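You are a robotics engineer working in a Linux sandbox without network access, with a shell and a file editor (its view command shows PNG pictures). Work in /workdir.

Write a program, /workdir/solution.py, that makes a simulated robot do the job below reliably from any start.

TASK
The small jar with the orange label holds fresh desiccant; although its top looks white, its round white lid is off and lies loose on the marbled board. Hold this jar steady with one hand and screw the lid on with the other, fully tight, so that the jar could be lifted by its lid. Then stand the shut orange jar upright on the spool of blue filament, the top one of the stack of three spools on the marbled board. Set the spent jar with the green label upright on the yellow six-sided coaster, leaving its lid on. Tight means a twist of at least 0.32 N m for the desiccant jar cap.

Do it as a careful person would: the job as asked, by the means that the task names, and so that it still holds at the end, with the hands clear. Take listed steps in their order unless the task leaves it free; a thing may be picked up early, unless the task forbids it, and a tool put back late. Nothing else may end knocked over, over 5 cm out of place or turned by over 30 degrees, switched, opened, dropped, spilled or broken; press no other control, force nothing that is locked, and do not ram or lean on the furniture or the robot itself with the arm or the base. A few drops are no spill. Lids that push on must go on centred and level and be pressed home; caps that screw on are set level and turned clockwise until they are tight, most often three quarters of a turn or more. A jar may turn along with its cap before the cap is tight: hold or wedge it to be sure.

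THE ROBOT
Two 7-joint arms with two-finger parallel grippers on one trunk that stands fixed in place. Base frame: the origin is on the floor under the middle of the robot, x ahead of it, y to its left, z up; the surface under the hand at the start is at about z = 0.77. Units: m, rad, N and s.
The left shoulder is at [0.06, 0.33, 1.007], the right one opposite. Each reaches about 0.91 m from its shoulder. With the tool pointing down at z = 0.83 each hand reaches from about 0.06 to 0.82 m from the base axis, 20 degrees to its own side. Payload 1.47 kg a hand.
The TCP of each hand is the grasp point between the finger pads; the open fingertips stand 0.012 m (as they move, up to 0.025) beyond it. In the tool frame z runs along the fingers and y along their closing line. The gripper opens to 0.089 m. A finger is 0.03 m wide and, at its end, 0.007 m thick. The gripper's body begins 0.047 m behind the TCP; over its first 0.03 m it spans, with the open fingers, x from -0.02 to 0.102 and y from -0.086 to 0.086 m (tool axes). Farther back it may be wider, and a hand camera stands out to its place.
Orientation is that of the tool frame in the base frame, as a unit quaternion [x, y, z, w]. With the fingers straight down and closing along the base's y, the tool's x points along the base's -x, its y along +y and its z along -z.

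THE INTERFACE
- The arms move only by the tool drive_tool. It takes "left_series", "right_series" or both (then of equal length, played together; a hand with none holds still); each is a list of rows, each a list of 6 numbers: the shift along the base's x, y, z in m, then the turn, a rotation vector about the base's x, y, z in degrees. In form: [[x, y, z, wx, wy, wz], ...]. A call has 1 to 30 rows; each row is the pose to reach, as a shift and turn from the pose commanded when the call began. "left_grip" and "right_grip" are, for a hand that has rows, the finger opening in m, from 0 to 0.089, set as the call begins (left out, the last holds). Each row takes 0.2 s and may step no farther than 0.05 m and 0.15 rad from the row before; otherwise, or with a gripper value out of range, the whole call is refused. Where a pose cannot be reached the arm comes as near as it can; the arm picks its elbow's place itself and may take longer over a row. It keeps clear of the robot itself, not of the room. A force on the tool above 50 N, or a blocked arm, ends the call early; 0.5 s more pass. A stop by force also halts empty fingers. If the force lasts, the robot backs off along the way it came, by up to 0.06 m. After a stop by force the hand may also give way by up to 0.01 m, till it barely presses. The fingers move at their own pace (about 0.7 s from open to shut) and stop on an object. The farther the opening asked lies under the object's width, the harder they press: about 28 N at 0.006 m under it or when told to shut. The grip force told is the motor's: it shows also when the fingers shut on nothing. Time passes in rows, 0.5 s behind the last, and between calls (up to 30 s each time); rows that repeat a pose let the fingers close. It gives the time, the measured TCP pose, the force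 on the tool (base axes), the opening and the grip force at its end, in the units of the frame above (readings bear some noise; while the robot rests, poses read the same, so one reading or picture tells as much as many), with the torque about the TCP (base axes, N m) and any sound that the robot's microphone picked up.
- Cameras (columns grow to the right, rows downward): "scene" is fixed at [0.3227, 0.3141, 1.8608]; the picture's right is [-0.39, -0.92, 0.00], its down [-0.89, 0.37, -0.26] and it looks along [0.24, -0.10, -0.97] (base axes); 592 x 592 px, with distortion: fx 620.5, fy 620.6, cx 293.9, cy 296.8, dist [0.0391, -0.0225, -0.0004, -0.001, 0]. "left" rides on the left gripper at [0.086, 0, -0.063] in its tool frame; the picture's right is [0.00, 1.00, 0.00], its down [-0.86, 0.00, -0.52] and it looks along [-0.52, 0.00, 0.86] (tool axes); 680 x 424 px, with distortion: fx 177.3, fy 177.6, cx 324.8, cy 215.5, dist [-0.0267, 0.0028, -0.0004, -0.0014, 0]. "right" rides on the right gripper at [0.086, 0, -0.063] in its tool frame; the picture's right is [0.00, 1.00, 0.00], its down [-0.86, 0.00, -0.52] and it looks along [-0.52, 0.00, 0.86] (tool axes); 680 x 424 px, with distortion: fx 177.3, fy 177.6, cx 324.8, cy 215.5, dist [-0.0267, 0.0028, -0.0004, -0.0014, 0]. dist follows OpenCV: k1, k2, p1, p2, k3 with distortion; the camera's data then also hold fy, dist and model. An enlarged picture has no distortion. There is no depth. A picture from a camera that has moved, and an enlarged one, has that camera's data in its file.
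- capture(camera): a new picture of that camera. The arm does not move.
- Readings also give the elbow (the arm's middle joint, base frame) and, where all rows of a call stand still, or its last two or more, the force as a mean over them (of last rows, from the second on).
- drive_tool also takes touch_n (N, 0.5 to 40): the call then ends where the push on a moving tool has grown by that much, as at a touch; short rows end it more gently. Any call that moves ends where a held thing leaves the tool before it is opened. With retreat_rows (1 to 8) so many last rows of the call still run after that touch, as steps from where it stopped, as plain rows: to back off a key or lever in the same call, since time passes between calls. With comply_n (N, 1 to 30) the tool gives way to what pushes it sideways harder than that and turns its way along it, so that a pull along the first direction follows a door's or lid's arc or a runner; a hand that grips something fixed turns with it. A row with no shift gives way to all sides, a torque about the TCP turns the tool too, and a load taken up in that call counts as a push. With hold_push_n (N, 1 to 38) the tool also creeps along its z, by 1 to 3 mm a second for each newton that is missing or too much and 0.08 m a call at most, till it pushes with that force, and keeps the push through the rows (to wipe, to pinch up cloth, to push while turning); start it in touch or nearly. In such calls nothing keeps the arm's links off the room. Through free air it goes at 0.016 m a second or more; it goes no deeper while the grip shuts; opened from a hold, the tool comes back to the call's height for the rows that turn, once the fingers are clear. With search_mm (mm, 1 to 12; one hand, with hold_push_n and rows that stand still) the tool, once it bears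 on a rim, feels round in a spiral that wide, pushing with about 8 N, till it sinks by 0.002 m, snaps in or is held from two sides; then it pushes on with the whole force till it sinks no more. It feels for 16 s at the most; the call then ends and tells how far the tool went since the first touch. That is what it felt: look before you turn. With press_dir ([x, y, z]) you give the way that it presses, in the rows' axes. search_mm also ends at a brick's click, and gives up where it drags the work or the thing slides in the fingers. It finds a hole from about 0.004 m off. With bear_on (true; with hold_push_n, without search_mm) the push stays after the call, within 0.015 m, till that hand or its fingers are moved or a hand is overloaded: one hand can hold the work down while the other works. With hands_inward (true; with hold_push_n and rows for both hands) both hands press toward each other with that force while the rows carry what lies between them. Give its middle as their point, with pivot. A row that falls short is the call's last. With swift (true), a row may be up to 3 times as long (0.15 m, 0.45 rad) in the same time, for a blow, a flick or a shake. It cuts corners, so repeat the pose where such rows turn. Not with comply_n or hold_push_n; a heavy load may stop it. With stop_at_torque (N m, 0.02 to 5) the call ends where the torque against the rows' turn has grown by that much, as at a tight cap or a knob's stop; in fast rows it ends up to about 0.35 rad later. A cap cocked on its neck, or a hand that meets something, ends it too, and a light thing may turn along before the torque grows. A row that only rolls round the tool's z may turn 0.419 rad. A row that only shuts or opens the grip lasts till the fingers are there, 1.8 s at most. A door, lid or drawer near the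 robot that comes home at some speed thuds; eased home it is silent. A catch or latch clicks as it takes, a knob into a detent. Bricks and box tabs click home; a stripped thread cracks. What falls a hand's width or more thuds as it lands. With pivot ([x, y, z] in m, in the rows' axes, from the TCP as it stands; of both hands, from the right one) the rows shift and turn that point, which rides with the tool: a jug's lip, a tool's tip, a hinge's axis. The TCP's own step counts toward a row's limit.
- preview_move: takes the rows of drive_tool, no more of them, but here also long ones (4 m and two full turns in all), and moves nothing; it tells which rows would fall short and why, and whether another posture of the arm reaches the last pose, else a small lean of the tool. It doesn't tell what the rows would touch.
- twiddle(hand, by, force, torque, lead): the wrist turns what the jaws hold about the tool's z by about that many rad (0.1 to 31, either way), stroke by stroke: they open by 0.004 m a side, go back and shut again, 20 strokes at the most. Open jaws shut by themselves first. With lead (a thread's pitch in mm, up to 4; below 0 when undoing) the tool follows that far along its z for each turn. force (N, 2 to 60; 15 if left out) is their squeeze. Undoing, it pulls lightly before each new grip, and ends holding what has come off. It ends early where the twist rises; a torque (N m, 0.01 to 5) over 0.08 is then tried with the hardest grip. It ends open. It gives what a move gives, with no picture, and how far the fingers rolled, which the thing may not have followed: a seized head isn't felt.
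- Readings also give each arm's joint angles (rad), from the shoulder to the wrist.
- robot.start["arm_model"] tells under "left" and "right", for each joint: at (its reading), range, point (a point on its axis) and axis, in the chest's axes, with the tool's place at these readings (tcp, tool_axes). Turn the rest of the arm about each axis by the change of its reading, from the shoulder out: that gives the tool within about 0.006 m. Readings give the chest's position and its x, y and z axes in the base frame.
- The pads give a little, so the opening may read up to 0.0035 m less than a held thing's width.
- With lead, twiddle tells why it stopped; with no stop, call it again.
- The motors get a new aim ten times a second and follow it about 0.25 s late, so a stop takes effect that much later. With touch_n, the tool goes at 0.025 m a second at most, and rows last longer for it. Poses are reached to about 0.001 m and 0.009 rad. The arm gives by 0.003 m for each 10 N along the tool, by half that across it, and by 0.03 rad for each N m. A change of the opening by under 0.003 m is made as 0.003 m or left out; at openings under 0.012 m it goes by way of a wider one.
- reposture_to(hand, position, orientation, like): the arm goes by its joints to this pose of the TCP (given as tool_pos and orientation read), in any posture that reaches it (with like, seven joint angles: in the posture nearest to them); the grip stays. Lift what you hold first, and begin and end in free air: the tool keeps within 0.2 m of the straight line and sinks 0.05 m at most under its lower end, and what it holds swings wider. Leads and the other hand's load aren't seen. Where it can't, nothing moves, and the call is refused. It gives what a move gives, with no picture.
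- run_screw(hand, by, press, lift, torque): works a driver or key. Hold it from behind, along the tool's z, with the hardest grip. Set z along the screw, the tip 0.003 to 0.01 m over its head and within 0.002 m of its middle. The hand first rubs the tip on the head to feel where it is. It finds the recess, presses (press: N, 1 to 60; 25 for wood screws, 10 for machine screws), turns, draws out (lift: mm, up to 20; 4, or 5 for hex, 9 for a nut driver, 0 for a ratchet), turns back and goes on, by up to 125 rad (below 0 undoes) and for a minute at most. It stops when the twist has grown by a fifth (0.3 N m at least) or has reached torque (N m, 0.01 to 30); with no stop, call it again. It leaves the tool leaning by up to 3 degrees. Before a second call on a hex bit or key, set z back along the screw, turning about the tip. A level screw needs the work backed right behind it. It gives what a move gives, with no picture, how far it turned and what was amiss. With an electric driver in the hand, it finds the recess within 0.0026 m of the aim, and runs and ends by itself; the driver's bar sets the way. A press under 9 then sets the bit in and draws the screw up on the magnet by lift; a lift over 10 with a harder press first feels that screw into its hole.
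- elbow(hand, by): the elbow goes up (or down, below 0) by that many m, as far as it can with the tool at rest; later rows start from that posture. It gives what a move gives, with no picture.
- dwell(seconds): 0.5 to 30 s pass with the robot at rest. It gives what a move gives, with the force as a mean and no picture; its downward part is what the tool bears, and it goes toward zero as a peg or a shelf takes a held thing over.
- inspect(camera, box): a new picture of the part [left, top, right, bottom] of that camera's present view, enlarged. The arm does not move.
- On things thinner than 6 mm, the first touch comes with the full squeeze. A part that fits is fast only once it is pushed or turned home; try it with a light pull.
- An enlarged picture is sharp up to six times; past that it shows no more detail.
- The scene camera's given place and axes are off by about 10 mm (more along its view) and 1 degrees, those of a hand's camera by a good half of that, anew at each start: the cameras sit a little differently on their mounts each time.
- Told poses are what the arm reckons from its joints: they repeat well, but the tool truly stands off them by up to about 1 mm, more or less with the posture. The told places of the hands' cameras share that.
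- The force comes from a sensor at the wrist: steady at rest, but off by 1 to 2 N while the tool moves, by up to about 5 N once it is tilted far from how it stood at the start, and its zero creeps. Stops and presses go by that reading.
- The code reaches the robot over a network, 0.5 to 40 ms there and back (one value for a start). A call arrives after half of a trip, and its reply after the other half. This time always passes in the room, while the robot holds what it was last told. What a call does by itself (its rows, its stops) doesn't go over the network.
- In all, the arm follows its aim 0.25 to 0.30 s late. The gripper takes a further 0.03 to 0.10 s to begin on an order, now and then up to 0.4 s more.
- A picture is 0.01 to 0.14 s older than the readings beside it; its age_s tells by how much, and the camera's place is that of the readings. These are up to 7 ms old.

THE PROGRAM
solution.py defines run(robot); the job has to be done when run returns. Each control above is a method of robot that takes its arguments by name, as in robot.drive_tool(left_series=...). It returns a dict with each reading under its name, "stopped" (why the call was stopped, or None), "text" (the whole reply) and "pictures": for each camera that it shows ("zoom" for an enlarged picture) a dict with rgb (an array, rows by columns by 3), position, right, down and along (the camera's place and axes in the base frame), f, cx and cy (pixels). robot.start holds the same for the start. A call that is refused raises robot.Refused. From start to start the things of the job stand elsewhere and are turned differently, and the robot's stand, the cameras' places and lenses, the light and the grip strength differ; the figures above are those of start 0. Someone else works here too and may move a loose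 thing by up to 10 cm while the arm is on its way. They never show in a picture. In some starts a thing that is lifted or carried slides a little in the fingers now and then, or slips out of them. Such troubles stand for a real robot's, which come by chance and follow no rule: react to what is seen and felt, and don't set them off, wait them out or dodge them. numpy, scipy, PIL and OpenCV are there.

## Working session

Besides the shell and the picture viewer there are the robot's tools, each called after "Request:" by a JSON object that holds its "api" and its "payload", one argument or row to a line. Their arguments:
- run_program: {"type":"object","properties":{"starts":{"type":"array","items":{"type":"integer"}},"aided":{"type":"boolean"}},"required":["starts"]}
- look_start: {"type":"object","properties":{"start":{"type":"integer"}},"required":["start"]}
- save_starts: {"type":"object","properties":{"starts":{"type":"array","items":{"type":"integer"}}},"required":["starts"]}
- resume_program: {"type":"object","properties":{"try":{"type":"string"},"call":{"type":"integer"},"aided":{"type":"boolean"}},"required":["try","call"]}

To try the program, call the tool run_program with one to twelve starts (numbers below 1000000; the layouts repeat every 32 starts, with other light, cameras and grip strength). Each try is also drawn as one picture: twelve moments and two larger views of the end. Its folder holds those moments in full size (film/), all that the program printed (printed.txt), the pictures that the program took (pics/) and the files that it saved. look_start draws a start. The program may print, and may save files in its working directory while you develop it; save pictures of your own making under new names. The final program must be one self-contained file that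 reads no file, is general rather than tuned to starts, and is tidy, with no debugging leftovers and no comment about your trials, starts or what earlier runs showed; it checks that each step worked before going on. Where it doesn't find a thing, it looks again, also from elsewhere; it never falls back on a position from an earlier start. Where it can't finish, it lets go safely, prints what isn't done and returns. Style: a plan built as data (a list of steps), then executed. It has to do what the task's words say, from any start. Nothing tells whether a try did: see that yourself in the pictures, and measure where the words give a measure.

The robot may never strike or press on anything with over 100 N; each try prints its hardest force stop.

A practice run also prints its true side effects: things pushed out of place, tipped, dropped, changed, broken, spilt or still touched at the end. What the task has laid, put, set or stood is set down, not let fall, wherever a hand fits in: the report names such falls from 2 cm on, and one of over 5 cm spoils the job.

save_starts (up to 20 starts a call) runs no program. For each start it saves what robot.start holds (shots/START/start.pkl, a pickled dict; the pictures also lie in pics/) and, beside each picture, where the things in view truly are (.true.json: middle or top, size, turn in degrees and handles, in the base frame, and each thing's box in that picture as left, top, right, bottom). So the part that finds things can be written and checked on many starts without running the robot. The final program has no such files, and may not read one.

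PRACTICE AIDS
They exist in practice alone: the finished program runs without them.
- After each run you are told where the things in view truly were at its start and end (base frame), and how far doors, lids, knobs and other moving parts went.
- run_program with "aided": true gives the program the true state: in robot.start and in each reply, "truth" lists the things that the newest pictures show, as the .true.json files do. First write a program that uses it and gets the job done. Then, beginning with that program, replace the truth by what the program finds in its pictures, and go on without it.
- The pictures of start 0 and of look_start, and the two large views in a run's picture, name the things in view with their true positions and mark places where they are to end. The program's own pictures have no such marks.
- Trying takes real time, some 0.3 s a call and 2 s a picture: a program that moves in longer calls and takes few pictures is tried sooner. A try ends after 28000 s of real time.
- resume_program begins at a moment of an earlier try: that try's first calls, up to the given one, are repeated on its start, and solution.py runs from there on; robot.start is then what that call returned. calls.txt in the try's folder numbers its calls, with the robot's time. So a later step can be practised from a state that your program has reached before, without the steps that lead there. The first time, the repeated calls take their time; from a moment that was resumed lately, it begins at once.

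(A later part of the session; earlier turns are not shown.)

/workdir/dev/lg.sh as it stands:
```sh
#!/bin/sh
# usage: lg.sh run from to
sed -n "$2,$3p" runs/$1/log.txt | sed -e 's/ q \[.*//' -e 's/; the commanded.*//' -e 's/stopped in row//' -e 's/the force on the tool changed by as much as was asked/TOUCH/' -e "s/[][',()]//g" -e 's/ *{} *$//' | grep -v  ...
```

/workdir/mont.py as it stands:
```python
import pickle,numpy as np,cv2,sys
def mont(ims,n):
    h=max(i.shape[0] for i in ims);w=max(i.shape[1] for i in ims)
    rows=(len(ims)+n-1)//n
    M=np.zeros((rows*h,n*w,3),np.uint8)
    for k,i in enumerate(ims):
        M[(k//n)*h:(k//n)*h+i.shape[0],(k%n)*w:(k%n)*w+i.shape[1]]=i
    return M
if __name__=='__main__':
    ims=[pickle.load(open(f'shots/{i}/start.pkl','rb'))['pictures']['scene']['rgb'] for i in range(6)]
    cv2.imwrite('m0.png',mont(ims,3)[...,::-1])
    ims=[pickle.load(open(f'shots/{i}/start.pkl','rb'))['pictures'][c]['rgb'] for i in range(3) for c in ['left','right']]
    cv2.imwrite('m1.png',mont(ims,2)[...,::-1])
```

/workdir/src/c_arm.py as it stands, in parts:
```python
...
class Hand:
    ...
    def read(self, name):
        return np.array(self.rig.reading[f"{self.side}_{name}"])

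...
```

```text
truly, parts that move: first filament printer head slides from 0 (shut) to 235 (open) mm: 0 at the start, 0 to 0 on the way, 0 at the end; first filament printer home button slides from 0 (shut) to 3 (open) mm: -0 at the start, -0 to -0 on the way, -0 at the end; first filament printer heat button slides from 0 (shut) to 3 (open) mm: -0 at the start, -0 to -0 on the way, -0 at the end; first filament printer gantry slides from -12 (shut) to 200 (open) mm: -0.4 at the start, -0.4 to -0.4 on the way, -0.4 at the end; first filament printer extruder lever turns from 0 (shut) to 40 (open) degrees: 0 at the start, 0 to 0 on the way, 0 at the end; first filament printer feed button slides from 0 (shut) to 3 (open) mm: -0 at the start, -0 to -0 on the way, -0 at the end; first filament printer first levelling wheel turns from -90 (shut) to 90 (open) degrees: 0 at the start, 0 to 0 on the way, 0 at the end; first filament printer print button slides from 0 (shut) to 3 (open) mm: -0 at the start, -0 to -0 on the way, -0 at the end
the lid is tight after 264 degrees, at 0.57 N m
all done
calls 146 real 1750

start 19: the program ran to its end; ended at 380 s after 233 calls; force stops 0; side effects: gel tipped; picture: runs/015_start19/film.png
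truly, at the start (base frame, m): desiccant jar middle [0.425, 0.272, 0.815], turned -137.0 degrees; filament spool middle [0.865, 0.382, 0.951], turned -10.0 degrees; desiccant jar middle [0.55, 0.42, 0.815], turned -90.0 degrees; hexagon coaster middle [0.427, 0.406, 0.789], turned 3.0 degrees; desiccant jar cap middle [0.55, 0.42, 0.842], turned -90.0 degrees; desiccant jar cap middle [0.44, 0.2, 0.792], turned -90.0 degrees; next key middle [0.23, 0.629, 0.791], slid to -0.0 (shut 0.0, open 0.003); desktop computer power button middle [0.31, 0.776, 0.891], slid to -0.0 (shut 0.0, open 0.003); down key middle [0.203, 0.629, 0.791], slid to -0.0 (shut 0.0, open 0.003); first filament printer head middle [0.696, 0.07, 0.945], slid to 0.0 (shut 0.0, open 0.235)
truly, at the end (base frame, m): desiccant jar middle [0.875, 0.38, 1.005], turned -11.0 degrees; filament spool middle [0.865, 0.382, 0.951], turned -10.0 degrees; desiccant jar middle [0.428, 0.406, 0.822], turned -90.0 degrees; hexagon coaster middle [0.427, 0.406, 0.789], turned 3.0 degrees; first filament printer home button middle [0.544, -0.105, 0.821], slid to -0.0 (shut 0.0, open 0.003); first filament printer heat button middle [0.544, -0.131, 0.821], slid to -0.0 (shut 0.0, open 0.003); desiccant jar cap middle [0.428, 0.406, 0.849], turned -90.0 degrees; first filament printer feed button middle [0.544, -0.156, 0.821], slid to -0.0 (shut 0.0, open 0.003); memory stick middle [0.573, 0.03, 0.812], turned 90.0 degrees; first filament printer print button middle [0.544, -0.182, 0.821], slid to -0.0 (shut 0.0, open 0.003); first filament printer stop button middle [0.544, -0.207, 0.821], slid to -0.0 (shut 0.0, open 0.003); first filament printer file button middle [0.57, -0.21, 0.836], slid to -0.0 (shut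 0.0, open 0.003); first filament printer first levelling wheel middle [0.67, 0.035, 0.853], turned to 0.0 degrees (shut -90.0, open 90.0); first filament printer head middle [0.696, 0.07, 0.945], slid to 0.0 (shut 0.0, open 0.235); first filament printer second levelling wheel middle [0.67, -0.141, 0.853], turned to 0.0 degrees (shut -90.0, open 90.0); first filament printer power switch middle [0.655, -0.198, 0.838], turned to -9.0 degrees (shut -9.0, open 9.0)
truly, parts that move: next key slides from 0 (shut) to 3 (open) mm: -0 at the start, -0 to -0 on the way, -0 at the end; desktop computer power button slides from 0 (shut) to 3 (open) mm: -0 at the start, -0 to -0 on the way, -0 at the end; down key slides from 0 (shut) to 3 (open) mm: -0 at the start, -0 to -0 on the way, -0 at the end; first filament printer head slides from 0 (shut) to 235 (open) mm: 0 at the start, 0 to 0 on the way, 0 at the end; first filament printer home button slides from 0 (shut) to 3 (open) mm: -0 at the start, -0 to -0 on the way, -0 at the end; first filament printer heat button slides from 0 (shut) to 3 (open) mm: -0 at the start, -0 to -0 on the way, -0 at the end; first filament printer feed button slides from 0 (shut) to 3 (open) mm: -0 at the start, -0 to -0 on the way, -0 at the end; first filament printer print button slides from 0 (shut) to 3 (open) mm: -0 at the start, -0 to -0 on the way, -0 at the end
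the lid is tight after 264 degrees, at 0.56 N m
stand the orange jar on the blue spool: stopped in row 4 (left hand): the held thing left the tool; the commanded pose is now the measured one
stand the orange jar on the blue spool: the orange jar is no longer where it was
stand the orange jar on the blue spool: the orange jar is not to be seen
not done: stand the orange jar on the blue spool; clear the hands and check the result
calls 233 real 3142

start 20: the program ran to its end; ended at 195 s after 134 calls; force stops 0; side effects: none; picture: runs/015_start20/film.png
truly, at the start (base frame, m): desiccant jar middle [0.427, 0.294, 0.815], turned -178.0 degrees; filament spool middle [0.815, 0.382, 0.951], turned -10.0 degrees; desiccant jar middle [0.5, 0.42, 0.815], turned -90.0 degrees; hexagon coaster middle [0.549, 0.575, 0.789], turned -101.0 degrees; desiccant jar cap middle [0.5, 0.42, 0.842], turned -90.0 degrees; first filament printer head middle [0.646, 0.07, 0.945], slid to 0.0 (shut 0.0, open 0.235); desiccant jar cap middle [0.39, 0.2, 0.792], turned -90.0 degrees; memory stick middle [0.523, 0.03, 0.812], turned 90.0 degrees; first filament printer home button middle [0.494, -0.105, 0.821], slid to -0.0 (shut 0.0, open 0.003); first filament printer heat button middle [0.494, -0.131, 0.821], slid to -0.0 (shut 0.0, open 0.003); first filament printer feed tube middle [0.697, -0.025, 0.977]; first filament printer first levelling wheel middle [0.62, 0.035, 0.853], turned to 0.0 degrees (shut -90.0, open 90.0); first filament printer feed button middle [0.494, -0.156, 0.821], slid to -0.0 (shut 0.0, open 0.003); first filament printer gantry middle [0.707, 0.029, 0.962], slid to -0.0004 (shut -0.012, open 0.2); first filament printer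 extruder lever middle [0.731, 0.065, 1.011], turned to 0.0 degrees (shut 0.0, open 40.0); first filament printer print button middle [0.494, -0.182, 0.821], slid to -0.0 (shut 0.0, open 0.003)
truly, at the end (base frame, m): desiccant jar middle [0.787, 0.387, 1.013], turned -120.0 degrees; filament spool middle [0.815, 0.382, 0.951], turned -10.0 degrees; desiccant jar middle [0.547, 0.573, 0.822], turned -96.0 degrees; hexagon coaster middle [0.549, 0.575, 0.789], turned -101.0 degrees; first filament printer home button middle [0.494, -0.105, 0.821], slid to -0.0 (shut 0.0, open 0.003); first filament printer heat button middle [0.494, -0.131, 0.821], slid to -0.0 (shut 0.0, open 0.003); first filament printer feed button middle [0.494, -0.156, 0.821], slid to -0.0 (shut 0.0, open 0.003); memory stick middle [0.523, 0.03, 0.812], turned 90.0 degrees; first filament printer print button middle [0.494, -0.182, 0.821], slid to -0.0 (shut 0.0, open 0.003); first filament printer stop button middle [0.494, -0.207, 0.821], slid to -0.0 (shut 0.0, open 0.003); first filament printer file button middle [0.52, -0.21, 0.836], slid to -0.0 (shut 0.0, open 0.003); first filament printer first levelling wheel middle [0.62, 0.035, 0.853], turned to 0.0 degrees (shut -90.0, open 90.0); first filament printer head middle [0.646, 0.07, 0.945], slid to 0.0 (shut 0.0, open 0.235); first filament printer second levelling wheel middle [0.62, -0.141, 0.853], turned to 0.0 degrees (shut -90.0, open 90.0); first filament printer power switch middle [0.605, -0.198, 0.838], turned to -9.0 degrees (shut -9.0, open 9.0); desiccant jar cap middle [0.547, 0.573, 0.849], turned -96.0 degrees
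truly, parts that move: first filament printer head slides from 0 (shut) to 235 (open) mm: 0 at the start, 0 to 0 on the way, 0 at the end; first filament printer home button slides from 0 (shut) to 3 (open) mm: -0 at the start, -0 to -0 on the way, -0 at the end; first filament printer heat button slides from 0 (shut) to 3 (open) mm: -0 at the start, -0 to -0 on the way, -0 at the end; first filament printer first levelling wheel turns from -90 (shut) to 90 (open) degrees: 0 at the start, 0 to 0 on the way, 0 at the end; first filament printer feed button slides from 0 (shut) to 3 (open) mm: -0 at the start, -0 to -0 on the way, -0 at the end; first filament printer gantry slides from -12 (shut) to 200 (open) mm: -0.4 at the start, -0.4 to -0.4 on the way, -0.4 at the end; first filament printer extruder lever turns from 0 (shut) to 40 (open) degrees: 0 at the start, 0 to 0 on the way, 0 at the end; first filament printer print button slides from 0 (shut) to 3 (open) mm: -0 at the start, -0 to -0 on the way, -0 at the end
the lid is tight after 267 degrees, at 0.57 N m
all done
calls 134 real 1733

start 21: the program ran to its end; ended at 215 s after 146 calls; force stops 0; side effects: none; picture: runs/015_start21/film.png
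truly, at the start (base frame, m): desiccant jar middle [0.4, 0.34, 0.815], turned 174.0 degrees; filament spool middle [0.865, 0.432, 0.951], turned -10.0 degrees; desiccant jar middle [0.55, 0.47, 0.815], turned -90.0 degrees; hexagon coaster middle [0.601, 0.348, 0.789], turned 110.0 degrees; first filament printer home button middle [0.544, -0.055, 0.821], slid to -0.0 (shut 0.0, open 0.003); first filament printer heat button middle [0.544, -0.081, 0.821], slid to -0.0 (shut 0.0, open 0.003); memory stick middle [0.573, 0.08, 0.812], turned 90.0 degrees; first filament printer feed button middle [0.544, -0.106, 0.821], slid to -0.0 (shut 0.0, open 0.003); desiccant jar cap middle [0.44, 0.25, 0.792], turned -90.0 degrees; first filament printer print button middle [0.544, -0.132, 0.821], slid to -0.0 (shut 0.0, open 0.003); first filament printer head middle [0.696, 0.12, 0.945], slid to 0.0 (shut 0.0, open 0.235); first filament printer stop button middle [0.544, -0.157, 0.821], slid to -0.0 (shut 0.0, open 0.003)
truly, at the end (base frame, m): desiccant jar middle [0.839, 0.435, 1.013], turned -125.0 degrees; filament spool middle [0.865, 0.432, 0.951], turned -10.0 degrees; desiccant jar middle [0.602, 0.35, 0.822], turned -90.0 degrees; hexagon coaster middle [0.601, 0.348, 0.789], turned 110.0 degrees; first filament printer home button middle [0.544, -0.055, 0.821], slid to -0.0 (shut 0.0, open 0.003); first filament printer heat button middle [0.544, -0.081, 0.821], slid to -0.0 (shut 0.0, open 0.003); first filament printer feed button middle [0.544, -0.106, 0.821], slid to -0.0 (shut 0.0, open 0.003); first filament printer print button middle [0.544, -0.132, 0.821], slid to -0.0 (shut 0.0, open 0.003); first filament printer stop button middle [0.544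, -0.157, 0.821], slid to -0.0 (shut 0.0, open 0.003); first filament printer file button middle [0.57, -0.16, 0.836], slid to -0.0 (shut 0.0, open 0.003); memory stick middle [0.573, 0.08, 0.812], turned 90.0 degrees; desiccant jar cap middle [0.602, 0.35, 0.849], turned -90.0 degrees; first filament printer second levelling wheel middle [0.67, -0.091, 0.853], turned to 0.0 degrees (shut -90.0, open 90.0); first filament printer power switch middle [0.655, -0.148, 0.838], turned to -9.0 degrees (shut -9.0, open 9.0); first filament printer first levelling wheel middle [0.67, 0.085, 0.853], turned to 0.0 degrees (shut -90.0, open 90.0); first filament printer head middle [0.696, 0.12, 0.945], slid to 0.0 (shut 0.0, open 0.235)
truly, parts that move: first filament printer home button slides from 0 (shut) to 3 (open) mm: -0 at the start, -0 to -0 on the way, -0 at the end; first filament printer heat button slides from 0 (shut) to 3 (open) mm: -0 at the start, -0 to -0 on the way, -0 at the end; first filament printer feed button slides from 0 (shut) to 3 (open) mm: -0 at the start, -0 to -0 on the way, -0 at the end; first filament printer print button slides from 0 (shut) to 3 (open) mm: -0 at the start, -0 to -0 on the way, -0 at the end; first filament printer head slides from 0 (shut) to 235 (open) mm: 0 at the start, 0 to 0 on the way, 0 at the end; first filament printer stop button slides from 0 (shut) to 3 (open) mm: -0 at the start, -0 to -0 on the way, -0 at the end; first filament printer file button slides from 0 (shut) to 3 (open) mm: -0 at the start, -0 to -0 on the way, -0 at the end; first filament printer second levelling wheel turns from -90 (shut) to 90 (open) degrees: 0 at the start, 0 to 0 on the way, 0 at the end
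the lid is tight after 265 degrees, at 0.58 N m
all done
calls 146 real 1881

start 22: the program ran to its end; ended at 216 s after 147 calls; force stops 0; side effects: none; picture: runs/015_start22/film.png
truly, at the start (base frame, m): desiccant jar middle [0.396, 0.282, 0.815], turned 93.0 degrees; filament spool middle [0.865, 0.382, 0.951], turned -10.0 degrees; desiccant jar middle [0.55, 0.42, 0.815], turned -90.0 degrees; hexagon coaster middle [0.468, 0.531, 0.789], turned -25.0 degrees; desiccant jar cap middle [0.55, 0.42, 0.842], turned -90.0 degrees
truly, at the end (base frame, m): desiccant jar middle [0.837, 0.388, 1.013], turned 148.0 degrees; filament spool middle [0.865, 0.382, 0.951], turned -10.0 degrees; desiccant jar middle [0.468, 0.531, 0.822], turned -90.0 degrees; hexagon coaster middle [0.468, 0.531, 0.789], turned -25.0 degrees; first filament printer home button middle [0.544, -0.105, 0.821], slid to -0.0 (shut 0.0, open 0.003); first filament printer heat button middle [0.544, -0.131, 0.821], slid to -0.0 (shut 0.0, open 0.003); first filament printer feed button middle [0.544, -0.156, 0.821], slid to -0.0 (shut 0.0, open 0.003); memory stick middle [0.573, 0.03, 0.812], turned 90.0 degrees; first filament printer print button middle [0.544, -0.182, 0.821], slid to -0.0 (shut 0.0, open 0.003); desiccant jar cap middle [0.468, 0.531, 0.849], turned -90.0 degrees; first filament printer stop button middle [0.544, -0.207, 0.821], slid to -0.0 (shut 0.0, open 0.003); first filament printer file button middle [0.57, -0.21, 0.836], slid to -0.0 (shut 0.0, open 0.003); first filament printer first levelling wheel middle [0.67, 0.035, 0.853], turned to 0.0 degrees (shut -90.0, open 90.0); first filament printer head middle [0.696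, 0.07, 0.945], slid to 0.0 (shut 0.0, open 0.235); first filament printer second levelling wheel middle [0.67, -0.141, 0.853], turned to 0.0 degrees (shut -90.0, open 90.0); first filament printer power switch middle [0.655, -0.198, 0.838], turned to -9.0 degrees (shut -9.0, open 9.0)
truly, parts that move: first filament printer home button slides from 0 (shut) to 3 (open) mm: -0 at the start, -0 to -0 on the way, -0 at the end; first filament printer heat button slides from 0 (shut) to 3 (open) mm: -0 at the start, -0 to -0 on the way, -0 at the end; first filament printer feed button slides from 0 (shut) to 3 (open) mm: -0 at the start, -0 to -0 on the way, -0 at the end; first filament printer print button slides from 0 (shut) to 3 (open) mm: -0 at the start, -0 to -0 on the way, -0 at the end; first filament printer stop button slides from 0 (shut) to 3 (open) mm: -0 at the start, -0 to -0 on the way, -0 at the end; first filament printer file button slides from 0 (shut) to 3 (open) mm: -0 at the start, -0 to -0 on the way, -0 at the end; first filament printer first levelling wheel turns from -90 (shut) to 90 (open) degrees: 0 at the start, 0 to 0 on the way, 0 at the end; first filament printer head slides from 0 (shut) to 235 (open) mm: 0 at the start, 0 to 0 on the way, 0 at the end
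the lid is tight after 275 degrees, at 0.73 N m
all done
calls 147 real 1923

start 23: the program ran to its end; ended at 220 s after 156 calls; force stops 0; side effects: none; picture: runs/015_start23/film.png
truly, at the start (base frame, m): desiccant jar middle [0.343, 0.409, 0.815], turned -50.0 degrees; filament spool middle [0.815, 0.432, 0.951], turned -10.0 degrees; desiccant jar middle [0.5, 0.47, 0.815], turned -90.0 degrees; hexagon coaster middle [0.391, 0.541, 0.789], turned 74.0 degrees; desiccant jar cap middle [0.5, 0.47, 0.842], turned -90.0 degrees; desiccant jar cap middle [0.39, 0.25, 0.792], turned -90.0 degrees; first filament printer home button middle [0.494, -0.055, 0.821], slid to -0.0 (shut 0.0, open 0.003); first filament printer head middle [0.646, 0.12, 0.945], slid to 0.0 (shut 0.0, open 0.235); first filament printer heat button middle [0.494, -0.081, 0.821], slid to -0.0 (shut 0.0, open 0.003)
truly, at the end (base frame, m): desiccant jar middle [0.79, 0.435, 1.013], turned 98.0 degrees; filament spool middle [0.815, 0.432, 0.951], turned -10.0 degrees; desiccant jar middle [0.389, 0.541, 0.822], turned -90.0 degrees; hexagon coaster middle [0.391, 0.541, 0.789], turned 74.0 degrees; first filament printer home button middle [0.494, -0.055, 0.821], slid to -0.0 (shut 0.0, open 0.003); first filament printer heat button middle [0.494, -0.081, 0.821], slid to -0.0 (shut 0.0, open 0.003); first filament printer feed button middle [0.494, -0.106, 0.821], slid to -0.0 (shut 0.0, open 0.003); first filament printer print button middle [0.494, -0.132, 0.821], slid to -0.0 (shut 0.0, open 0.003); first filament printer stop button middle [0.494, -0.157, 0.821], slid to -0.0 (shut 0.0, open 0.003); first filament printer file button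 middle [0.52, -0.16, 0.836], slid to -0.0 (shut 0.0, open 0.003); memory stick middle [0.523, 0.08, 0.812], turned 90.0 degrees; desiccant jar cap middle [0.389, 0.541, 0.849], turned -90.0 degrees; first filament printer second levelling wheel middle [0.62, -0.091, 0.853], turned to 0.0 degrees (shut -90.0, open 90.0); first filament printer power switch middle [0.605, -0.148, 0.838], turned to -9.0 degrees (shut -9.0, open 9.0); first filament printer first levelling wheel middle [0.62, 0.085, 0.853], turned to 0.0 degrees (shut -90.0, open 90.0); first filament printer head middle [0.646, 0.12, 0.945], slid to 0.0 (shut 0.0, open 0.235)
truly, parts that move: first filament printer home button slides from 0 (shut) to 3 (open) mm: -0 at the start, -0 to -0 on the way, -0 at the end; first filament printer head slides from 0 (shut) to 235 (open) mm: 0 at the start, 0 to 0 on the way, 0 at the end; first filament printer heat button slides from 0 (shut) to 3 (open) mm: -0 at the start, -0 to -0 on the way, -0 at the end; first filament printer feed button slides from 0 (shut) to 3 (open) mm: -0 at the start, -0 to -0 on the way, -0 at the end; first filament printer print button slides from 0 (shut) to 3 (open) mm: -0 at the start, -0 to -0 on the way, -0 at the end; first filament printer stop button slides from 0 (shut) to 3 (open) mm: -0 at the start, -0 to -0 on the way, -0 at the end; first filament printer file button slides from 0 (shut) to 3 (open) mm: -0 at the start, -0 to -0 on the way, -0 at the end; first filament printer second levelling wheel turns from -90 (shut) to 90 (open) degrees: 0 at the start, 0 to 0 on the way, 0 at the end
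the lid is tight after 268 degrees, at 0.57 N m
all done
calls 156 real 1824

start 24: the program ran to its end; ended at 213 s after 144 calls; force stops 0; side effects: none; picture: runs/015_start24/film.png
truly, at the start (base frame, m): desiccant jar middle [0.499, 0.278, 0.815], turned -104.0 degrees; filament spool middle [0.865, 0.382, 0.951], turned -10.0 degrees; desiccant jar middle [0.55, 0.42, 0.815], turned -90.0 degrees; hexagon coaster middle [0.609, 0.3, 0.789], turned 148.0 degrees; first filament printer head middle [0.696, 0.07, 0.945], slid to 0.0 (shut 0.0, open 0.235); desiccant jar cap middle [0.44, 0.2, 0.792], turned -90.0 degrees; memory stick middle [0.573, 0.03, 0.812], turned 90.0 degrees; first filament printer home button middle [0.544, -0.105, 0.821], slid to -0.0 (shut 0.0, open 0.003); first filament printer heat button middle [0.544, -0.131, 0.821], slid to -0.0 (shut 0.0, open 0.003); first filament printer first levelling wheel middle [0.67, 0.035, 0.853], turned to 0.0 degrees (shut -90.0, open 90.0); first filament printer feed tube middle [0.747, -0.025, 0.977]; desiccant jar cap middle [0.55, 0.42, 0.842], turned -90.0 degrees; first filament printer gantry middle [0.757, 0.029, 0.962], slid to -0.0004 (shut -0.012, open 0.2); first filament printer feed button middle [0.544, -0.156, 0.821], slid to -0.0 (shut 0.0, open 0.003); first filament printer extruder lever middle [0.781, 0.065, 1.011], turned to 0.0 degrees (shut 0.0, open 40.0); first filament printer print button middle [0.544, -0.182, 0.821], slid to -0.0 (shut 0.0, open 0.003)
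truly, at the end (base frame, m): desiccant jar middle [0.834, 0.388, 1.013], turned -47.0 degrees; filament spool middle [0.865, 0.382, 0.951], turned -10.0 degrees; desiccant jar middle [0.608, 0.301, 0.822], turned -90.0 degrees; hexagon coaster middle [0.609, 0.3, 0.789], turned 148.0 degrees; first filament printer home button middle [0.544, -0.105, 0.821], slid to -0.0 (shut 0.0, open 0.003); first filament printer heat button middle [0.544, -0.131, 0.821], slid to -0.0 (shut 0.0, open 0.003); first filament printer feed button middle [0.544, -0.156, 0.821], slid to -0.0 (shut 0.0, open 0.003); memory stick middle [0.573, 0.03, 0.812], turned 90.0 degrees; first filament printer print button middle [0.544, -0.182, 0.821], slid to -0.0 (shut 0.0, open 0.003); first filament printer stop button middle [0.544, -0.207, 0.821], slid to -0.0 (shut 0.0, open 0.003); first filament printer file button middle [0.57, -0.21, 0.836], slid to -0.0 (shut 0.0, open 0.003); desiccant jar cap middle [0.608, 0.301, 0.849], turned -90.0 degrees; first filament printer first levelling wheel middle [0.67, 0.035, 0.853], turned to 0.0 degrees (shut -90.0, open 90.0); first filament printer head middle [0.696, 0.07, 0.945], slid to 0.0 (shut 0.0, open 0.235); first filament printer second levelling wheel middle [0.67, -0.141, 0.853], turned to 0.0 degrees (shut -90.0, open 90.0); first filament printer power switch middle [0.655, -0.198, 0.838], turned to -9.0 degrees (shut -9.0, open 9.0)
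truly, parts that move: first filament printer head slides from 0 (shut) to 235 (open) mm: 0 at the start, 0 to 0 on the way, 0 at the end; first filament printer home button slides from 0 (shut) to 3 (open) mm: -0 at the start, -0 to -0 on the way, -0 at the end; first filament printer heat button slides from 0 (shut) to 3 (open) mm: -0 at the start, -0 to -0 on the way, -0 at the end; first filament printer first levelling wheel turns from -90 (shut) to 90 (open) degrees: 0 at the start, 0 to 0 on the way, 0 at the end; first filament printer gantry slides from -12 (shut) to 200 (open) mm: -0.4 at the start, -0.4 to -0.4 on the way, -0.4 at the end; first filament printer feed button slides from 0 (shut) to 3 (open) mm: -0 at the start, -0 to -0 on the way, -0 at the end; first filament printer extruder lever turns from 0 (shut) to 40 (open) degrees: 0 at the start, 0 to 0 on the way, 0 at the end; first filament printer print button slides from 0 (shut) to 3 (open) mm: -0 at the start, -0 to -0 on the way, -0 at the end
the lid is tight after 264 degrees, at 0.57 N m
all done
calls 144 real 1860

start 25: the program ran to its end; ended at 216 s after 148 calls; force stops 0; side effects: none; picture: runs/015_start25/film.png
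truly, at the start (base frame, m): desiccant jar middle [0.35, 0.358, 0.815], turned -36.0 degrees; filament spool middle [0.815, 0.382, 0.951], turned -10.0 degrees; desiccant jar middle [0.5, 0.42, 0.815], turned -90.0 degrees; hexagon coaster middle [0.615, 0.482, 0.789], turned -48.0 degrees; first filament printer head middle [0.646, 0.07, 0.945], slid to 0.0 (shut 0.0, open 0.235)
truly, at the end (base frame, m): desiccant jar middle [0.788, 0.388, 1.013], turned 52.0 degrees; filament spool middle [0.815, 0.382, 0.951], turned -10.0 degrees; desiccant jar middle [0.614, 0.481, 0.822], turned -100.0 degrees; hexagon coaster middle [0.615, 0.482, 0.789], turned -48.0 degrees; first filament printer home button middle [0.494, -0.105, 0.821], slid to -0.0 (shut 0.0, open 0.003); first filament printer heat button middle [0.494, -0.131, 0.821], slid to -0.0 (shut 0.0, open 0.003); first filament printer feed button middle [0.494, -0.156, 0.821], slid to -0.0 (shut 0.0, open 0.003); memory stick middle [0.523, 0.03, 0.812], turned 90.0 degrees; first filament printer print button middle [0.494, -0.182, 0.821], slid to -0.0 (shut 0.0, open 0.003); first filament printer stop button middle [0.494, -0.207, 0.821], slid to -0.0 (shut 0.0, open 0.003); first filament printer file button middle [0.52, -0.21, 0.836], slid to -0.0 (shut 0.0, open 0.003); first filament printer first levelling wheel middle [0.62, 0.035, 0.853], turned to 0.0 degrees (shut -90.0, open 90.0); first filament printer head middle [0.646, 0.07, 0.945], slid to 0.0 (shut 0.0, open 0.235); first filament printer second levelling wheel middle [0.62, -0.141, 0.853], turned to 0.0 degrees (shut -90.0, open 90.0); first filament printer power switch middle [0.605, -0.198, 0.838], turned to -9.0 degrees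 (shut -9.0, open 9.0); desiccant jar cap middle [0.614, 0.481, 0.849], turned -100.0 degrees
truly, parts that move: first filament printer head slides from 0 (shut) to 235 (open) mm: 0 at the start, 0 to 0 on the way, 0 at the end; first filament printer home button slides from 0 (shut) to 3 (open) mm: -0 at the start, -0 to -0 on the way, -0 at the end; first filament printer heat button slides from 0 (shut) to 3 (open) mm: -0 at the start, -0 to -0 on the way, -0 at the end; first filament printer feed button slides from 0 (shut) to 3 (open) mm: -0 at the start, -0 to -0 on the way, -0 at the end; first filament printer print button slides from 0 (shut) to 3 (open) mm: -0 at the start, -0 to -0 on the way, -0 at the end; first filament printer stop button slides from 0 (shut) to 3 (open) mm: -0 at the start, -0 to -0 on the way, -0 at the end; first filament printer file button slides from 0 (shut) to 3 (open) mm: -0 at the start, -0 to -0 on the way, -0 at the end; first filament printer first levelling wheel turns from -90 (shut) to 90 (open) degrees: 0 at the start, 0 to 0 on the way, 0 at the end
the lid is tight after 270 degrees, at 0.55 N m
all done
calls 148 real 1746

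start 27: the program ran to its end; ended at 295 s after 214 calls; force stops 0; side effects: none; picture: runs/015_start27/film.png
truly, at the start (base frame, m): desiccant jar middle [0.422, 0.36, 0.815], turned -3.0 degrees; filament spool middle [0.765, 0.432, 0.951], turned -10.0 degrees; desiccant jar middle [0.45, 0.47, 0.815], turned -90.0 degrees; hexagon coaster middle [0.303, 0.585, 0.789], turned 92.0 degrees; first filament printer head middle [0.596, 0.12, 0.945], slid to 0.0 (shut 0.0, open 0.235); first filament printer feed tube middle [0.647, 0.025, 0.977]; first filament printer gantry middle [0.657, 0.079, 0.962], slid to -0.0004 (shut -0.012, open 0.2); first filament printer extruder lever middle [0.681, 0.115, 1.011], turned to 0.0 degrees (shut 0.0, open 40.0); desiccant jar cap middle [0.45, 0.47, 0.842], turned -90.0 degrees; first filament printer home button middle [0.444, -0.055, 0.821], slid to -0.0 (shut 0.0, open 0.003); first filament printer middle [0.63, 0.038, 1.098], turned -90.0 degrees; first filament printer heat button middle [0.444, -0.081, 0.821], slid to -0.0 (shut 0.0, open 0.003); first filament printer first levelling wheel middle [0.57, 0.085, 0.853], turned to 0.0 degrees (shut -90.0, open 90.0); memory stick middle [0.473, 0.08, 0.812], turned 90.0 degrees; first filament printer feed button middle [0.444, -0.106, 0.821], slid to -0.0 (shut 0.0, open 0.003); first filament printer second levelling wheel middle [0.57, -0.091, 0.853], turned to 0.0 degrees (shut -90.0, open 90.0)
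truly, at the end (base frame, m): desiccant jar middle [0.735, 0.435, 1.013], turned 130.0 degrees; filament spool middle [0.765, 0.432, 0.951], turned -10.0 degrees; desiccant jar middle [0.3, 0.59, 0.822], turned -90.0 degrees; hexagon coaster middle [0.301, 0.584, 0.789], turned 92.0 degrees; first filament printer home button middle [0.444, -0.055, 0.821], slid to -0.0 (shut 0.0, open 0.003); first filament printer heat button middle [0.444, -0.081, 0.821], slid to -0.0 (shut 0.0, open 0.003); first filament printer feed button middle [0.444, -0.106, 0.821], slid to -0.0 (shut 0.0, open 0.003); first filament printer print button middle [0.444, -0.132, 0.821], slid to -0.0 (shut 0.0, open 0.003); first filament printer stop button middle [0.444, -0.157, 0.821], slid to -0.0 (shut 0.0, open 0.003); first filament printer file button middle [0.47, -0.16, 0.836], slid to -0.0 (shut 0.0, open 0.003); memory stick middle [0.473, 0.08, 0.812], turned 90.0 degrees; first filament printer second levelling wheel middle [0.57, -0.091, 0.853], turned to 0.0 degrees (shut -90.0, open 90.0); first filament printer power switch middle [0.555, -0.148, 0.838], turned to -9.0 degrees (shut -9.0, open 9.0); first filament printer first levelling wheel middle [0.57, 0.085, 0.853], turned to 0.0 degrees (shut -90.0, open 90.0); first filament printer head middle [0.596, 0.12, 0.945], slid to 0.0 (shut 0.0, open 0.235); first filament printer feed tube middle [0.647, 0.025, 0.977]
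truly, parts that move: first filament printer head slides from 0 (shut) to 235 (open) mm: 0 at the start, 0 to 0 on the way, 0 at the end; first filament printer gantry slides from -12 (shut) to 200 (open) mm: -0.4 at the start, -0.4 to -0.4 on the way, -0.4 at the end; first filament printer extruder lever turns from 0 (shut) to 40 (open) degrees: 0 at the start, 0 to 0 on the way, 0 at the end; first filament printer home button slides from 0 (shut) to 3 (open) mm: -0 at the start, -0 to -0 on the way, -0 at the end; first filament printer heat button slides from 0 (shut) to 3 (open) mm: -0 at the start, -0 to -0 on the way, -0 at the end; first filament printer first levelling wheel turns from -90 (shut) to 90 (open) degrees: 0 at the start, 0 to 0 on the way, 0 at the end; first filament printer feed button slides from 0 (shut) to 3 (open) mm: -0 at the start, -0 to -0 on the way, -0 at the end; first filament printer second levelling wheel turns from -90 (shut) to 90 (open) degrees: 0 at the start, 0 to 0 on the way, 0 at the end
the lid is tight after 274 degrees, at 0.62 N m
not done: set the green jar on the coaster; clear the hands and check the result
calls 214 real 2392

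start 30: the program ran to its end; ended at 215 s after 148 calls; force stops 0; side effects: none; picture: runs/015_start30/film.png
truly, at the start (base frame, m): desiccant jar middle [0.355, 0.431, 0.815], turned -146.0 degrees; filament spool middle [0.765, 0.432, 0.951], turned -10.0 degrees; desiccant jar middle [0.45, 0.47, 0.815], turned -90.0 degrees; hexagon coaster middle [0.519, 0.353, 0.789], turned -2.0 degrees; first filament printer head middle [0.596, 0.12, 0.945], slid to 0.0 (shut 0.0, open 0.235); first filament printer feed tube middle [0.647, 0.025, 0.977]; first filament printer home button middle [0.444, -0.055, 0.821], slid to -0.0 (shut 0.0, open 0.003); memory stick middle [0.473, 0.08, 0.812], turned 90.0 degrees; first filament printer heat button middle [0.444, -0.081, 0.821], slid to -0.0 (shut 0.0, open 0.003); first filament printer gantry middle [0.657, 0.079, 0.962], slid to -0.0004 (shut -0.012, open 0.2); filament spool middle [0.699, 0.235, 1.379], turned -90.0 degrees; first filament printer extruder lever middle [0.681, 0.115, 1.011], turned to 0.0 degrees (shut 0.0, open 40.0); first filament printer feed button middle [0.444, -0.106, 0.821], slid to -0.0 (shut 0.0, open 0.003); first filament printer first levelling wheel middle [0.57, 0.085, 0.853], turned to 0.0 degrees (shut -90.0, open 90.0); first filament printer print button middle [0.444, -0.132, 0.821], slid to -0.0 (shut 0.0, open 0.003); first filament printer middle [0.63, 0.038, 1.098], turned -90.0 degrees
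truly, at the end (base frame, m): desiccant jar middle [0.737, 0.435, 1.013], turned -65.0 degrees; filament spool middle [0.765, 0.432, 0.951], turned -10.0 degrees; desiccant jar middle [0.519, 0.354, 0.822], turned -90.0 degrees; hexagon coaster middle [0.519, 0.353, 0.789], turned -2.0 degrees; first filament printer home button middle [0.444, -0.055, 0.821], slid to -0.0 (shut 0.0, open 0.003); first filament printer heat button middle [0.444, -0.081, 0.821], slid to -0.0 (shut 0.0, open 0.003); first filament printer feed button middle [0.444, -0.106, 0.821], slid to -0.0 (shut 0.0, open 0.003); first filament printer print button middle [0.444, -0.132, 0.821], slid to -0.0 (shut 0.0, open 0.003); first filament printer stop button middle [0.444, -0.157, 0.821], slid to -0.0 (shut 0.0, open 0.003); first filament printer file button middle [0.47, -0.16, 0.836], slid to -0.0 (shut 0.0, open 0.003); memory stick middle [0.473, 0.08, 0.812], turned 90.0 degrees; first filament printer second levelling wheel middle [0.57, -0.091, 0.853], turned to 0.0 degrees (shut -90.0, open 90.0); first filament printer first levelling wheel middle [0.57, 0.085, 0.853], turned to 0.0 degrees (shut -90.0, open 90.0); first filament printer head middle [0.596, 0.12, 0.945], slid to 0.0 (shut 0.0, open 0.235); first filament printer feed tube middle [0.647, 0.025, 0.977]; first filament printer middle [0.63, 0.038, 1.098], turned -90.0 degrees
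truly, parts that move: first filament printer head slides from 0 (shut) to 235 (open) mm: 0 at the start, 0 to 0 on the way, 0 at the end; first filament printer home button slides from 0 (shut) to 3 (open) mm: -0 at the start, -0 to -0 on the way, -0 at the end; first filament printer heat button slides from 0 (shut) to 3 (open) mm: -0 at the start, -0 to -0 on the way, -0 at the end; first filament printer gantry slides from -12 (shut) to 200 (open) mm: -0.4 at the start, -0.4 to -0.4 on the way, -0.4 at the end; first filament printer extruder lever turns from 0 (shut) to 40 (open) degrees: 0 at the start, 0 to 0 on the way, 0 at the end; first filament printer feed button slides from 0 (shut) to 3 (open) mm: -0 at the start, -0 to -0 on the way, -0 at the end; first filament printer first levelling wheel turns from -90 (shut) to 90 (open) degrees: 0 at the start, 0 to 0 on the way, 0 at the end; first filament printer print button slides from 0 (shut) to 3 (open) mm: -0 at the start, -0 to -0 on the way, -0 at the end
the lid is tight after 266 degrees, at 0.58 N m
all done
calls 148 real 1762
```

```bash
cd /workdir; n=$(grep -n '^> stand_on_spool' runs/015_start19/log.txt | head -1 | cut -d: -f1); W=175 dev/lg.sh 015_start19 $n $((n+24)); echo; grep -n '^! \|^things' runs/015_start19/log.txt | cut -c1-200 | sed -e "s/[][',()]//g"
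```

```text
> stand_on_spool
< best_heading -130.0
  #88 t127.6 l 0.4257 0.2719 0.8911 w 0.08 F -0.2 -0.3 0.1 Tz 0.03 0.02 {left_grip: 0.08}  
  #89 cap jar 426 272 815 -137.0 0 jar 550 420 815 -90.0 0 ter 427 406 789 3.0 0 cap 426 272 842 8.0 0 cap 550 420 842 -90.0 0
  search h0.062 0.79 0.425 0.27 -0.0
< sight True
  #90 t131.4 l 0.4265 0.2704 0.8208 w 0.08 F 0.0 0.0 0.3 Tz 0.04 0.02 {touch_n: 5}  
> take orange 0.035 0.04
  #91 t133.0 l 0.4264 0.2705 0.8208 w 0.0572 F -0.3 0.2 0.2 Tz 0.05 0.06 {left_grip: 0.04}  
  #92 t134.7 l 0.4262 0.2703 0.8603 w 0.0572 F 0.0 0.2 -0.9 Tz 0.04 0.02
  #93 t136.1 l 0.4872 0.3031 0.9049 w 0.04 F 0.2 0.5 0.3 Tz 0.03 0.04 {}  4 left hand: the held thing left the tool
! stand_on_spool  4 left hand: the held thing left the tool
> recover
  #94 t137.3 l 0.4872 0.3029 0.9045 w 0.072 F 0.1 0.3 0.3 Tz 0.02 0.04 {left_grip: 0.072}  
  #95 t138.3 l 0.4872 0.3029 0.9046 w 0.072 F 0.3 0.1 0.1 Tz 0.01 0.04
  #96 t139.2 l 0.4873 0.303 0.9113 w 0.072 F 0.2 -0.1 0.1 Tz 0.01 0.03
> survey
  #97 t140.8 l 0.4868 0.3036 1.0359 w 0.0888 F 0.2 0.1 0.0 Tz 0.01 0.05 {left_grip: 0.089}  
  #98 t144.2 l 0.4099 0.4197 1.0454 w 0.0888 F 0.3 0.0 0.2 Tz -0.02 0.03
  #99 cap jar 447 284 815 -133.0 0 jar 550 420 815 -90.0 0 ter 427 406 789 3.0 0 cap 550 420 842 -90.0 0 cap 447 284 842 12.0 0
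  #100 t147.4 l 0.4607 0.4901 1.0366 w 0.0888 F 0.0 -0.1 0.4 Tz 0.0 -0.01
  #101 cap jar 447 284 815 -133.0 0 jar 550 420 815 -90.0 0 ter 427 406 789 3.0 0 cap 550 420 842 -90.0 0 cap 447 284 842 12.0 0

30:things {spool: 0.8633 0.3813 -0.0 0.198 orange: 0.4259 0.2712 -0.0 0.059 green: 0.55 0.419 0.0 0.062 coaster: 0.4271 0.4054 0.0 0.007 lid: 0.44 0.1997 
176:! stand_on_spool stopped in row 4 left hand: the held thing left the tool; the commanded pose is now the measured one
208:things {spool: 0.8626 0.3812 -0.0 0.198 orange: 0.4464 0.2828 -0.0 0.062 green: 0.5499 0.419 0.0 0.062 coaster: 0.4273 0.4054 0.0 0.007} mount  0.0019 -0.  
237:! sight the orange jar is no longer where it was
238:! stand_on_spool the orange jar is no longer where it was
287:things {spool: 0.8629 0.3809 0.0 0.198 green: 0.55 0.419 -0.0 0.062 coaster: 0.4273 0.4055 0.0 0.007} mount  0.0019 -0.      0.0007 -0.0034 -0.0037  0.0049 board 0.7
289:! stand_on_spool the orange jar is not to be seen
338:things {spool: 0.8635 0.381 0.0 0.198 green: 0.55 0.4191 0.0 0.062 coaster: 0.4274 0.4059 0.0 0.007} mount  0.0019 -0.      0.0007 -0.0034 -0.0037  0.0049 board 0.78
423:things {spool: 0.8628 0.381 0.0 0.198 green: 0.4283 0.4049 0.0 0.062 coaster: 0.4275 0.4045 0.0 0.007} mount  0.0019 -0.      0.0007 -0.0034 -0.0037  0.0049 board 0.
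472:things {spool: 0.8634 0.3811 0.0 0.198 green: 0.4286 0.4048 0.0 0.062 coaster: 0.4272 0.4039 0.0 0.007} mount  0.0019 -0.      0.0007 -0.0034 -0.0037  0.0049 board 0
502:things {spool: 0.8631 0.3816 0.0 0.198 orange: 0.7074 -0.0048 0.0 0.071 green: 0.4292 0.4056 0.0 0.062 coaster: 0.4265 0.4045 0.0 0.007} mount  0.0019 -0.  
```

```bash
cd /workdir; n=$(grep -n '^> screw_lid' runs/015_start17/log.txt | head -1 | cut -d: -f1); W=140 dev/lg.sh 015_start17 $((n-5)) $((n+18)); echo; n=$(grep -n '^> set_on_coaster' runs/015_start16/log.txt | head -1 | cut -d: -f1); W=150 dev/lg.sh 015_start16 $((n+8)) $((n+60)) | grep -v 'best_head\|< sight'
```

```text
  #37 cap jar 373 366 815 18.0 0 jar 500 420 815 -90.0 0 ter 396 551 789 -60.0 0 cap 373 366 845 -90.0 0 cap 500 420 842 -90.0 0
  disc 0.3736 0.3652 0.8514 0.98
< measure 0.0653238992392925
< lid_height 0.0653238992392925
> screw_lid
> hold_jar 90
  #39 t57.1 l 0.3734 0.3983 0.9263 w 0.0721 F -1.4 0.7 -0.6 Tz 0.09 -0.02 {left_grip: 0.072}  
  #40 t59.7 r 0.3733 0.2852 0.9227 w 0.08 F -0.2 -0.2 0.6 Tz 0.1 -0.03 {right_grip: 0.08}  
  #41 cap jar 373 366 815 18.0 0 jar 500 420 815 -90.0 0 ter 396 551 789 -60.0 0 cap 373 366 845 -90.0 0 cap 500 420 842 -90.0 0
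  search h0.065 0.42 0.38 0.363 -0.0
< sight False
! hold_jar the orange jar has been moved
! screw_lid the orange jar has been moved
> recover
  #42 t60.5 l 0.3734 0.3979 0.9262 w 0.0721 F -1.3 0.8 -0.8 Tz 0.08 -0.04 {left_grip: 0.0721}  
  #43 t62.1 l 0.3736 0.4193 0.9718 w 0.0721 F -1.5 0.8 -0.5 Tz 0.09 -0.03
  #44 t63.0 l 0.3724 0.419 0.9717 w 0.0721 F -1.6 0.9 -0.7 Tz 0.09 -0.04
  #45 t63.8 r 0.3733 0.2853 0.9223 w 0.08 F -0.2 0.0 0.6 Tz 0.09 -0.03 {right_grip: 0.08}  
  #46 t65.8 r 0.3727 0.2046 0.937 w 0.08 F -0.2 0.0 0.1 Tz 0.1 -0.03
  #47 t66.7 r 0.374 0.2061 0.9361 w 0.08 F -0.1 -0.2 0.4 Tz 0.08 -0.01
  #48 t68.9 r 0.3192 -0.0306 1.006 w 0.08 F -0.2 -0.2 0.5 Tz 0.1 -0.03

  #118 t178.1 l 0.4992 0.4216 0.8215 w 0.0799 F 0.0 -0.1 0.1 Tz 0.01 -0.14 {touch_n: 5}  
> take green 0.035 0.04
  #119 t179.3 l 0.4992 0.4216 0.8217 w 0.0581 F -0.2 -0.3 0.5 Tz 0.0 -0.16 {left_grip: 0.04}  
  #120 t181.0 l 0.4994 0.4216 0.8621 w 0.0576 F 0.0 0.2 0.8 Tz 0.0 -0.14
  #122 t182.5 l 0.488 0.4937 0.8626 w 0.0576 F 0.1 -0.4 2.7 Tz -0.01 -0.15
  #123 cap jar 782 388 1013 -75.0 0 jar 488 493 815 -94.0 0 ter 465 561 789 -174.0 0 cap 488 493 842 -94.0 0
  search h0.007 0.89 0.463 0.561 0.0
  #125 t183.5 l 0.4863 0.4993 0.8625 w 0.0576 F 0.5 -1.0 5.6 Tz 0.0 -0.15
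  #126 cap jar 782 388 1013 -75.0 0 jar 487 498 815 -94.0 0 ter 463 566 789 -175.0 0 cap 486 498 842 -94.0 0
  search h0.007 0.88 0.462 0.566 0.0
  #128 t184.6 l 0.4847 0.5047 0.8625 w 0.0576 F 0.5 -2.2 7.2 Tz 0.02 -0.16
  #129 cap jar 782 388 1013 -75.0 0 jar 485 503 815 -94.0 0 ter 462 571 789 -176.0 0 cap 485 503 842 -94.0 0
  search h0.007 0.88 0.46 0.572 0.0
  #131 t185.7 l 0.4831 0.5103 0.8628 w 0.0576 F 0.8 -2.8 8.7 Tz 0.04 -0.16
  #132 cap jar 782 388 1013 -75.0 0 jar 483 509 815 -94.0 0 ter 461 577 789 -177.0 0 cap 483 509 842 -94.0 0
  search h0.007 0.89 0.459 0.577 0.0
! set_on_coaster the coaster does not stay in one place
> recover
  #133 t187.3 l 0.504 0.4299 0.8558 w 0.0571 F -1.5 7.7 30.9 Tz -0.07 -0.16
  #134 t188.2 l 0.5042 0.4302 0.8558 w 0.0571 F -0.2 -0.3 1.5 Tz 0.01 -0.16 {touch_n: 3}  2 left hand: TOUCH
  #135 t189.2 l 0.505 0.4295 0.8556 w 0.072 F -0.1 0.4 0.0 Tz 0.0 -0.16 {left_grip: 0.072}  
  #136 t190.1 l 0.5047 0.4296 0.8555 w 0.072 F 0.1 0.2 -0.1 Tz 0.0 -0.15
  #137 t191.5 l 0.5049 0.4301 0.9114 w 0.072 F 0.0 0.3 -0.1 Tz 0.0 -0.16
> survey
  #138 t193.0 l 0.5046 0.4297 1.0365 w 0.0888 F -0.1 0.2 -0.1 Tz 0.0 -0.17 {left_grip: 0.089}  
  #139 t195.6 l 0.4101 0.4204 1.0457 w 0.0888 F 0.4 0.2 -0.1 Tz -0.02 -0.15
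  #140 cap jar 782 388 1013 -75.0 0 jar 498 428 815 -96.0 0 ter 461 577 789 -177.0 0 cap 498 428 842 -96.0 0
  #141 t198.8 l 0.4606 0.4898 1.0368 w 0.0888 F 0.2 0.0 0.0 Tz 0.0 -0.14
  #142 cap jar 782 388 1013 -75.0 0 jar 498 428 815 -96.0 0 ter 461 577 789 -177.0 0 cap 498 428 842 -96.0 0 cap 782 388 1040 131.0 0
  #143 t202.0 l 0.4798 0.3997 1.036 w 0.0888 F 0.0 0.2 -0.1 Tz 0.01 -0.12
  #144 cap jar 782 388 1013 -75.0 0 jar 498 428 815 -96.0 0 ter 461 577 789 -177.0 0 cap 498 428 842 -96.0 0 cap 782 388 1040 131.0 0
  #145 t204.2 l 0.7001 0.431 1.1559 w 0.0888 F 0.5 0.5 -0.3 Tz -0.04 -0.14
```

```bash
cd /workdir; W=165 dev/lg.sh 015_start19 209 238 | grep -v 'best_head\|< sight' | sed -e 's/jar 550 420 815 -90.0 0 ter 427 406 789 3.0 0//' -e 's/cap 550 420 842 -90.0 0//'; echo; n=$(grep -n '^> set_on_coaster' runs/015_start27/log.txt | head -1 | cut -d: -f1); W=150 dev/lg.sh 015_start27 $((n+8)) 500 | grep -v 'best_head\|< sight' | grep 'disc\|things\|set_on\|TOUCH\|h0.007\|measure 0' | sed -e 's/mount.*//'; python3 - <<'EOF'
import sys; sys.path.insert(0,'.')
from mont import mont
from PIL import Image
import numpy as np,glob
fs=['runs/015_start17/pics/041_left.png','runs/015_start16/pics/123_left.png','runs/015_start20/pics/%s'%'X']
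import re
def after(run,pat,k=0):
    L=open(f'runs/{run}/log.txt').read().split('\n'); i=[j for j,l in enumerate(L) if l.startswith(pat)][k]
    for l in L[i:]:
        m=re.match(r'  #(\d+) cap',l)
        if m: return 'runs/%s/pics/%03d_left.png'%(run,int(m.group(1)))
fs=[fs[0],fs[1],after('015_start20','> take green'),after('015_start20','> take lid'),after('015_start19','> take orange',1),after('015_start19','> let_go 0.198')]
print(fs)
Image.fromarray(mont([np.array(Image.open(f).convert('RGB')) for f in fs],2)).save('m0.png')
EOF
```

```text
> stand_on_spool
  #111 t167.7 l 0.4464 0.2832 0.8913 w 0.08 F 0.1 0.0 0.6 Tz 0.03 0.02 {left_grip: 0.08}  
  #112 cap jar 447 284 815 -133.0 0  cap 447 284 842 12.0 0 
  search h0.062 0.82 0.446 0.281 -0.0
  #113 t171.5 l 0.4469 0.2825 0.8208 w 0.08 F 0.2 0.0 0.4 Tz 0.03 0.02 {touch_n: 5}  
> take orange 0.035 0.04
  #114 t172.7 l 0.4468 0.2825 0.8207 w 0.0572 F -0.1 0.1 0.5 Tz 0.04 0.03 {left_grip: 0.04}  
  #115 t174.4 l 0.4462 0.2822 0.8606 w 0.0553 F 0.2 -0.1 0.2 Tz 0.01 0.01
  #116 t178.6 l 0.697 0.4147 1.0593 w 0.0553 F 0.4 0.3 -0.8 Tz -0.06 0.01
  #117 t180.6 l 0.8354 0.3872 1.0585 w 0.0553 F 0.4 0.2 -1.2 Tz -0.04 0.03
  #118 cap jar 826 389 1024 -16.0 25  cap 815 392 1049 125.0 25
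  search h0.198 0.9 0.865 0.38 -0.0
  #119 t181.7 l 0.8355 0.3872 1.0567 w 0.0553 F 0.5 -0.1 0.3 Tz -0.02 0.02 {touch_n: 3}  3 left hand: TOUCH
> let_go 0.198
  #120 t182.7 l 0.8355 0.3872 1.0567 w 0.072 F 0.4 -0.1 0.0 Tz -0.02 0.0 {left_grip: 0.072}  
  #121 t184.0 l 0.8356 0.3871 1.0889 w 0.072 F 0.3 -0.2 0.1 Tz 0.0 0.02
  #122 cap jar 875 380 1005 -11.0 64  cap 898 377 1017 112.0 64
  search h0.062 0.0 0.844 0.387 0.198
  search h0.062 0.44 0.824 0.466 0.198
! sight the orange jar is no longer where it was
! stand_on_spool the orange jar is no longer where it was

  search h0.007 0.88 0.303 0.584 -0.0
  search h0.007 0.9 0.302 0.584 0.0
  search h0.007 0.92 0.303 0.585 -0.0
  #118 t169.6 l 0.3029 0.5842 0.8275 w 0.0581 F 0.2 -0.6 0.2 Tz -0.01 -0.4 {touch_n: 3}  11 left hand: TOUCH
  disc 0.3032 0.5837 0.8564 0.97
< measure 0.06600154707494432
  search h0.007 0.62 0.306 0.583 0.0
things {spool: 0.7639 0.4313 -0.0 0.198 green: 0.2972 0.584 0.0 0.062 orange: 0.7341 0.4352 0.198 0.062 coaster: 0.3058 0.5832 0.0 0.007} 
> set_on_coaster
  search h0.007 0.92 0.303 0.585 0.0
  search h0.007 0.93 0.301 0.584 0.0
  search h0.007 0.93 0.302 0.584 0.0
  search h0.007 0.9 0.299 0.585 0.0
  #158 t217.8 l 0.3008 0.5849 0.8212 w 0.0581 F -0.2 -0.6 0.6 Tz 0.0 -0.36 {touch_n: 3}  12 left hand: TOUCH
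  disc 0.2985 0.5908 0.8561 0.99
< measure 0.06574037034148084
  search h0.007 0.52 0.305 0.581 -0.0
things {spool: 0.7639 0.431 0.0 0.198 green: 0.2926 0.5915 -0.0 0.062 orange: 0.7341 0.4349 0.198 0.062 coaster: 0.3049 0.5814 -0.0 0.007} 
> set_on_coaster
  search h0.007 0.92 0.302 0.585 0.0
  search h0.007 0.92 0.301 0.585 -0.0
  search h0.007 0.96 0.299 0.584 0.0
  #195 t265.4 l 0.3027 0.5847 0.821 w 0.0581 F 0.3 -0.4 0.6 Tz -0.01 -0.36 {touch_n: 3}  12 left hand: TOUCH
  disc 0.3005 0.5893 0.8564 0.99
< measure 0.06603386937164124
  search h0.007 0.52 0.303 0.585 0.0
things {spool: 0.764 0.431 -0.0 0.198 green: 0.2947 0.5896 0.0 0.062 orange: 0.7341 0.4349 0.198 0.062 coaster: 0.3026 0.5851 0.0 0.007} 
['runs/015_start17/pics/041_left.png', 'runs/015_start16/pics/123_left.png', 'runs/015_start20/pics/112_left.png', 'runs/015_start20/pics/028_left.png', 'runs/015_start19/pics/118_left.png', 'runs/015_start19/pics/122_left.png']Traceback (most recent call last):
  File "<stdin>", line 14, in <module>
    fp = builtins.open(filename, "rb")
FileNotFoundError: [Errno 2] No such file or directory: 'runs/015_start17/pics/041_left.png'
```

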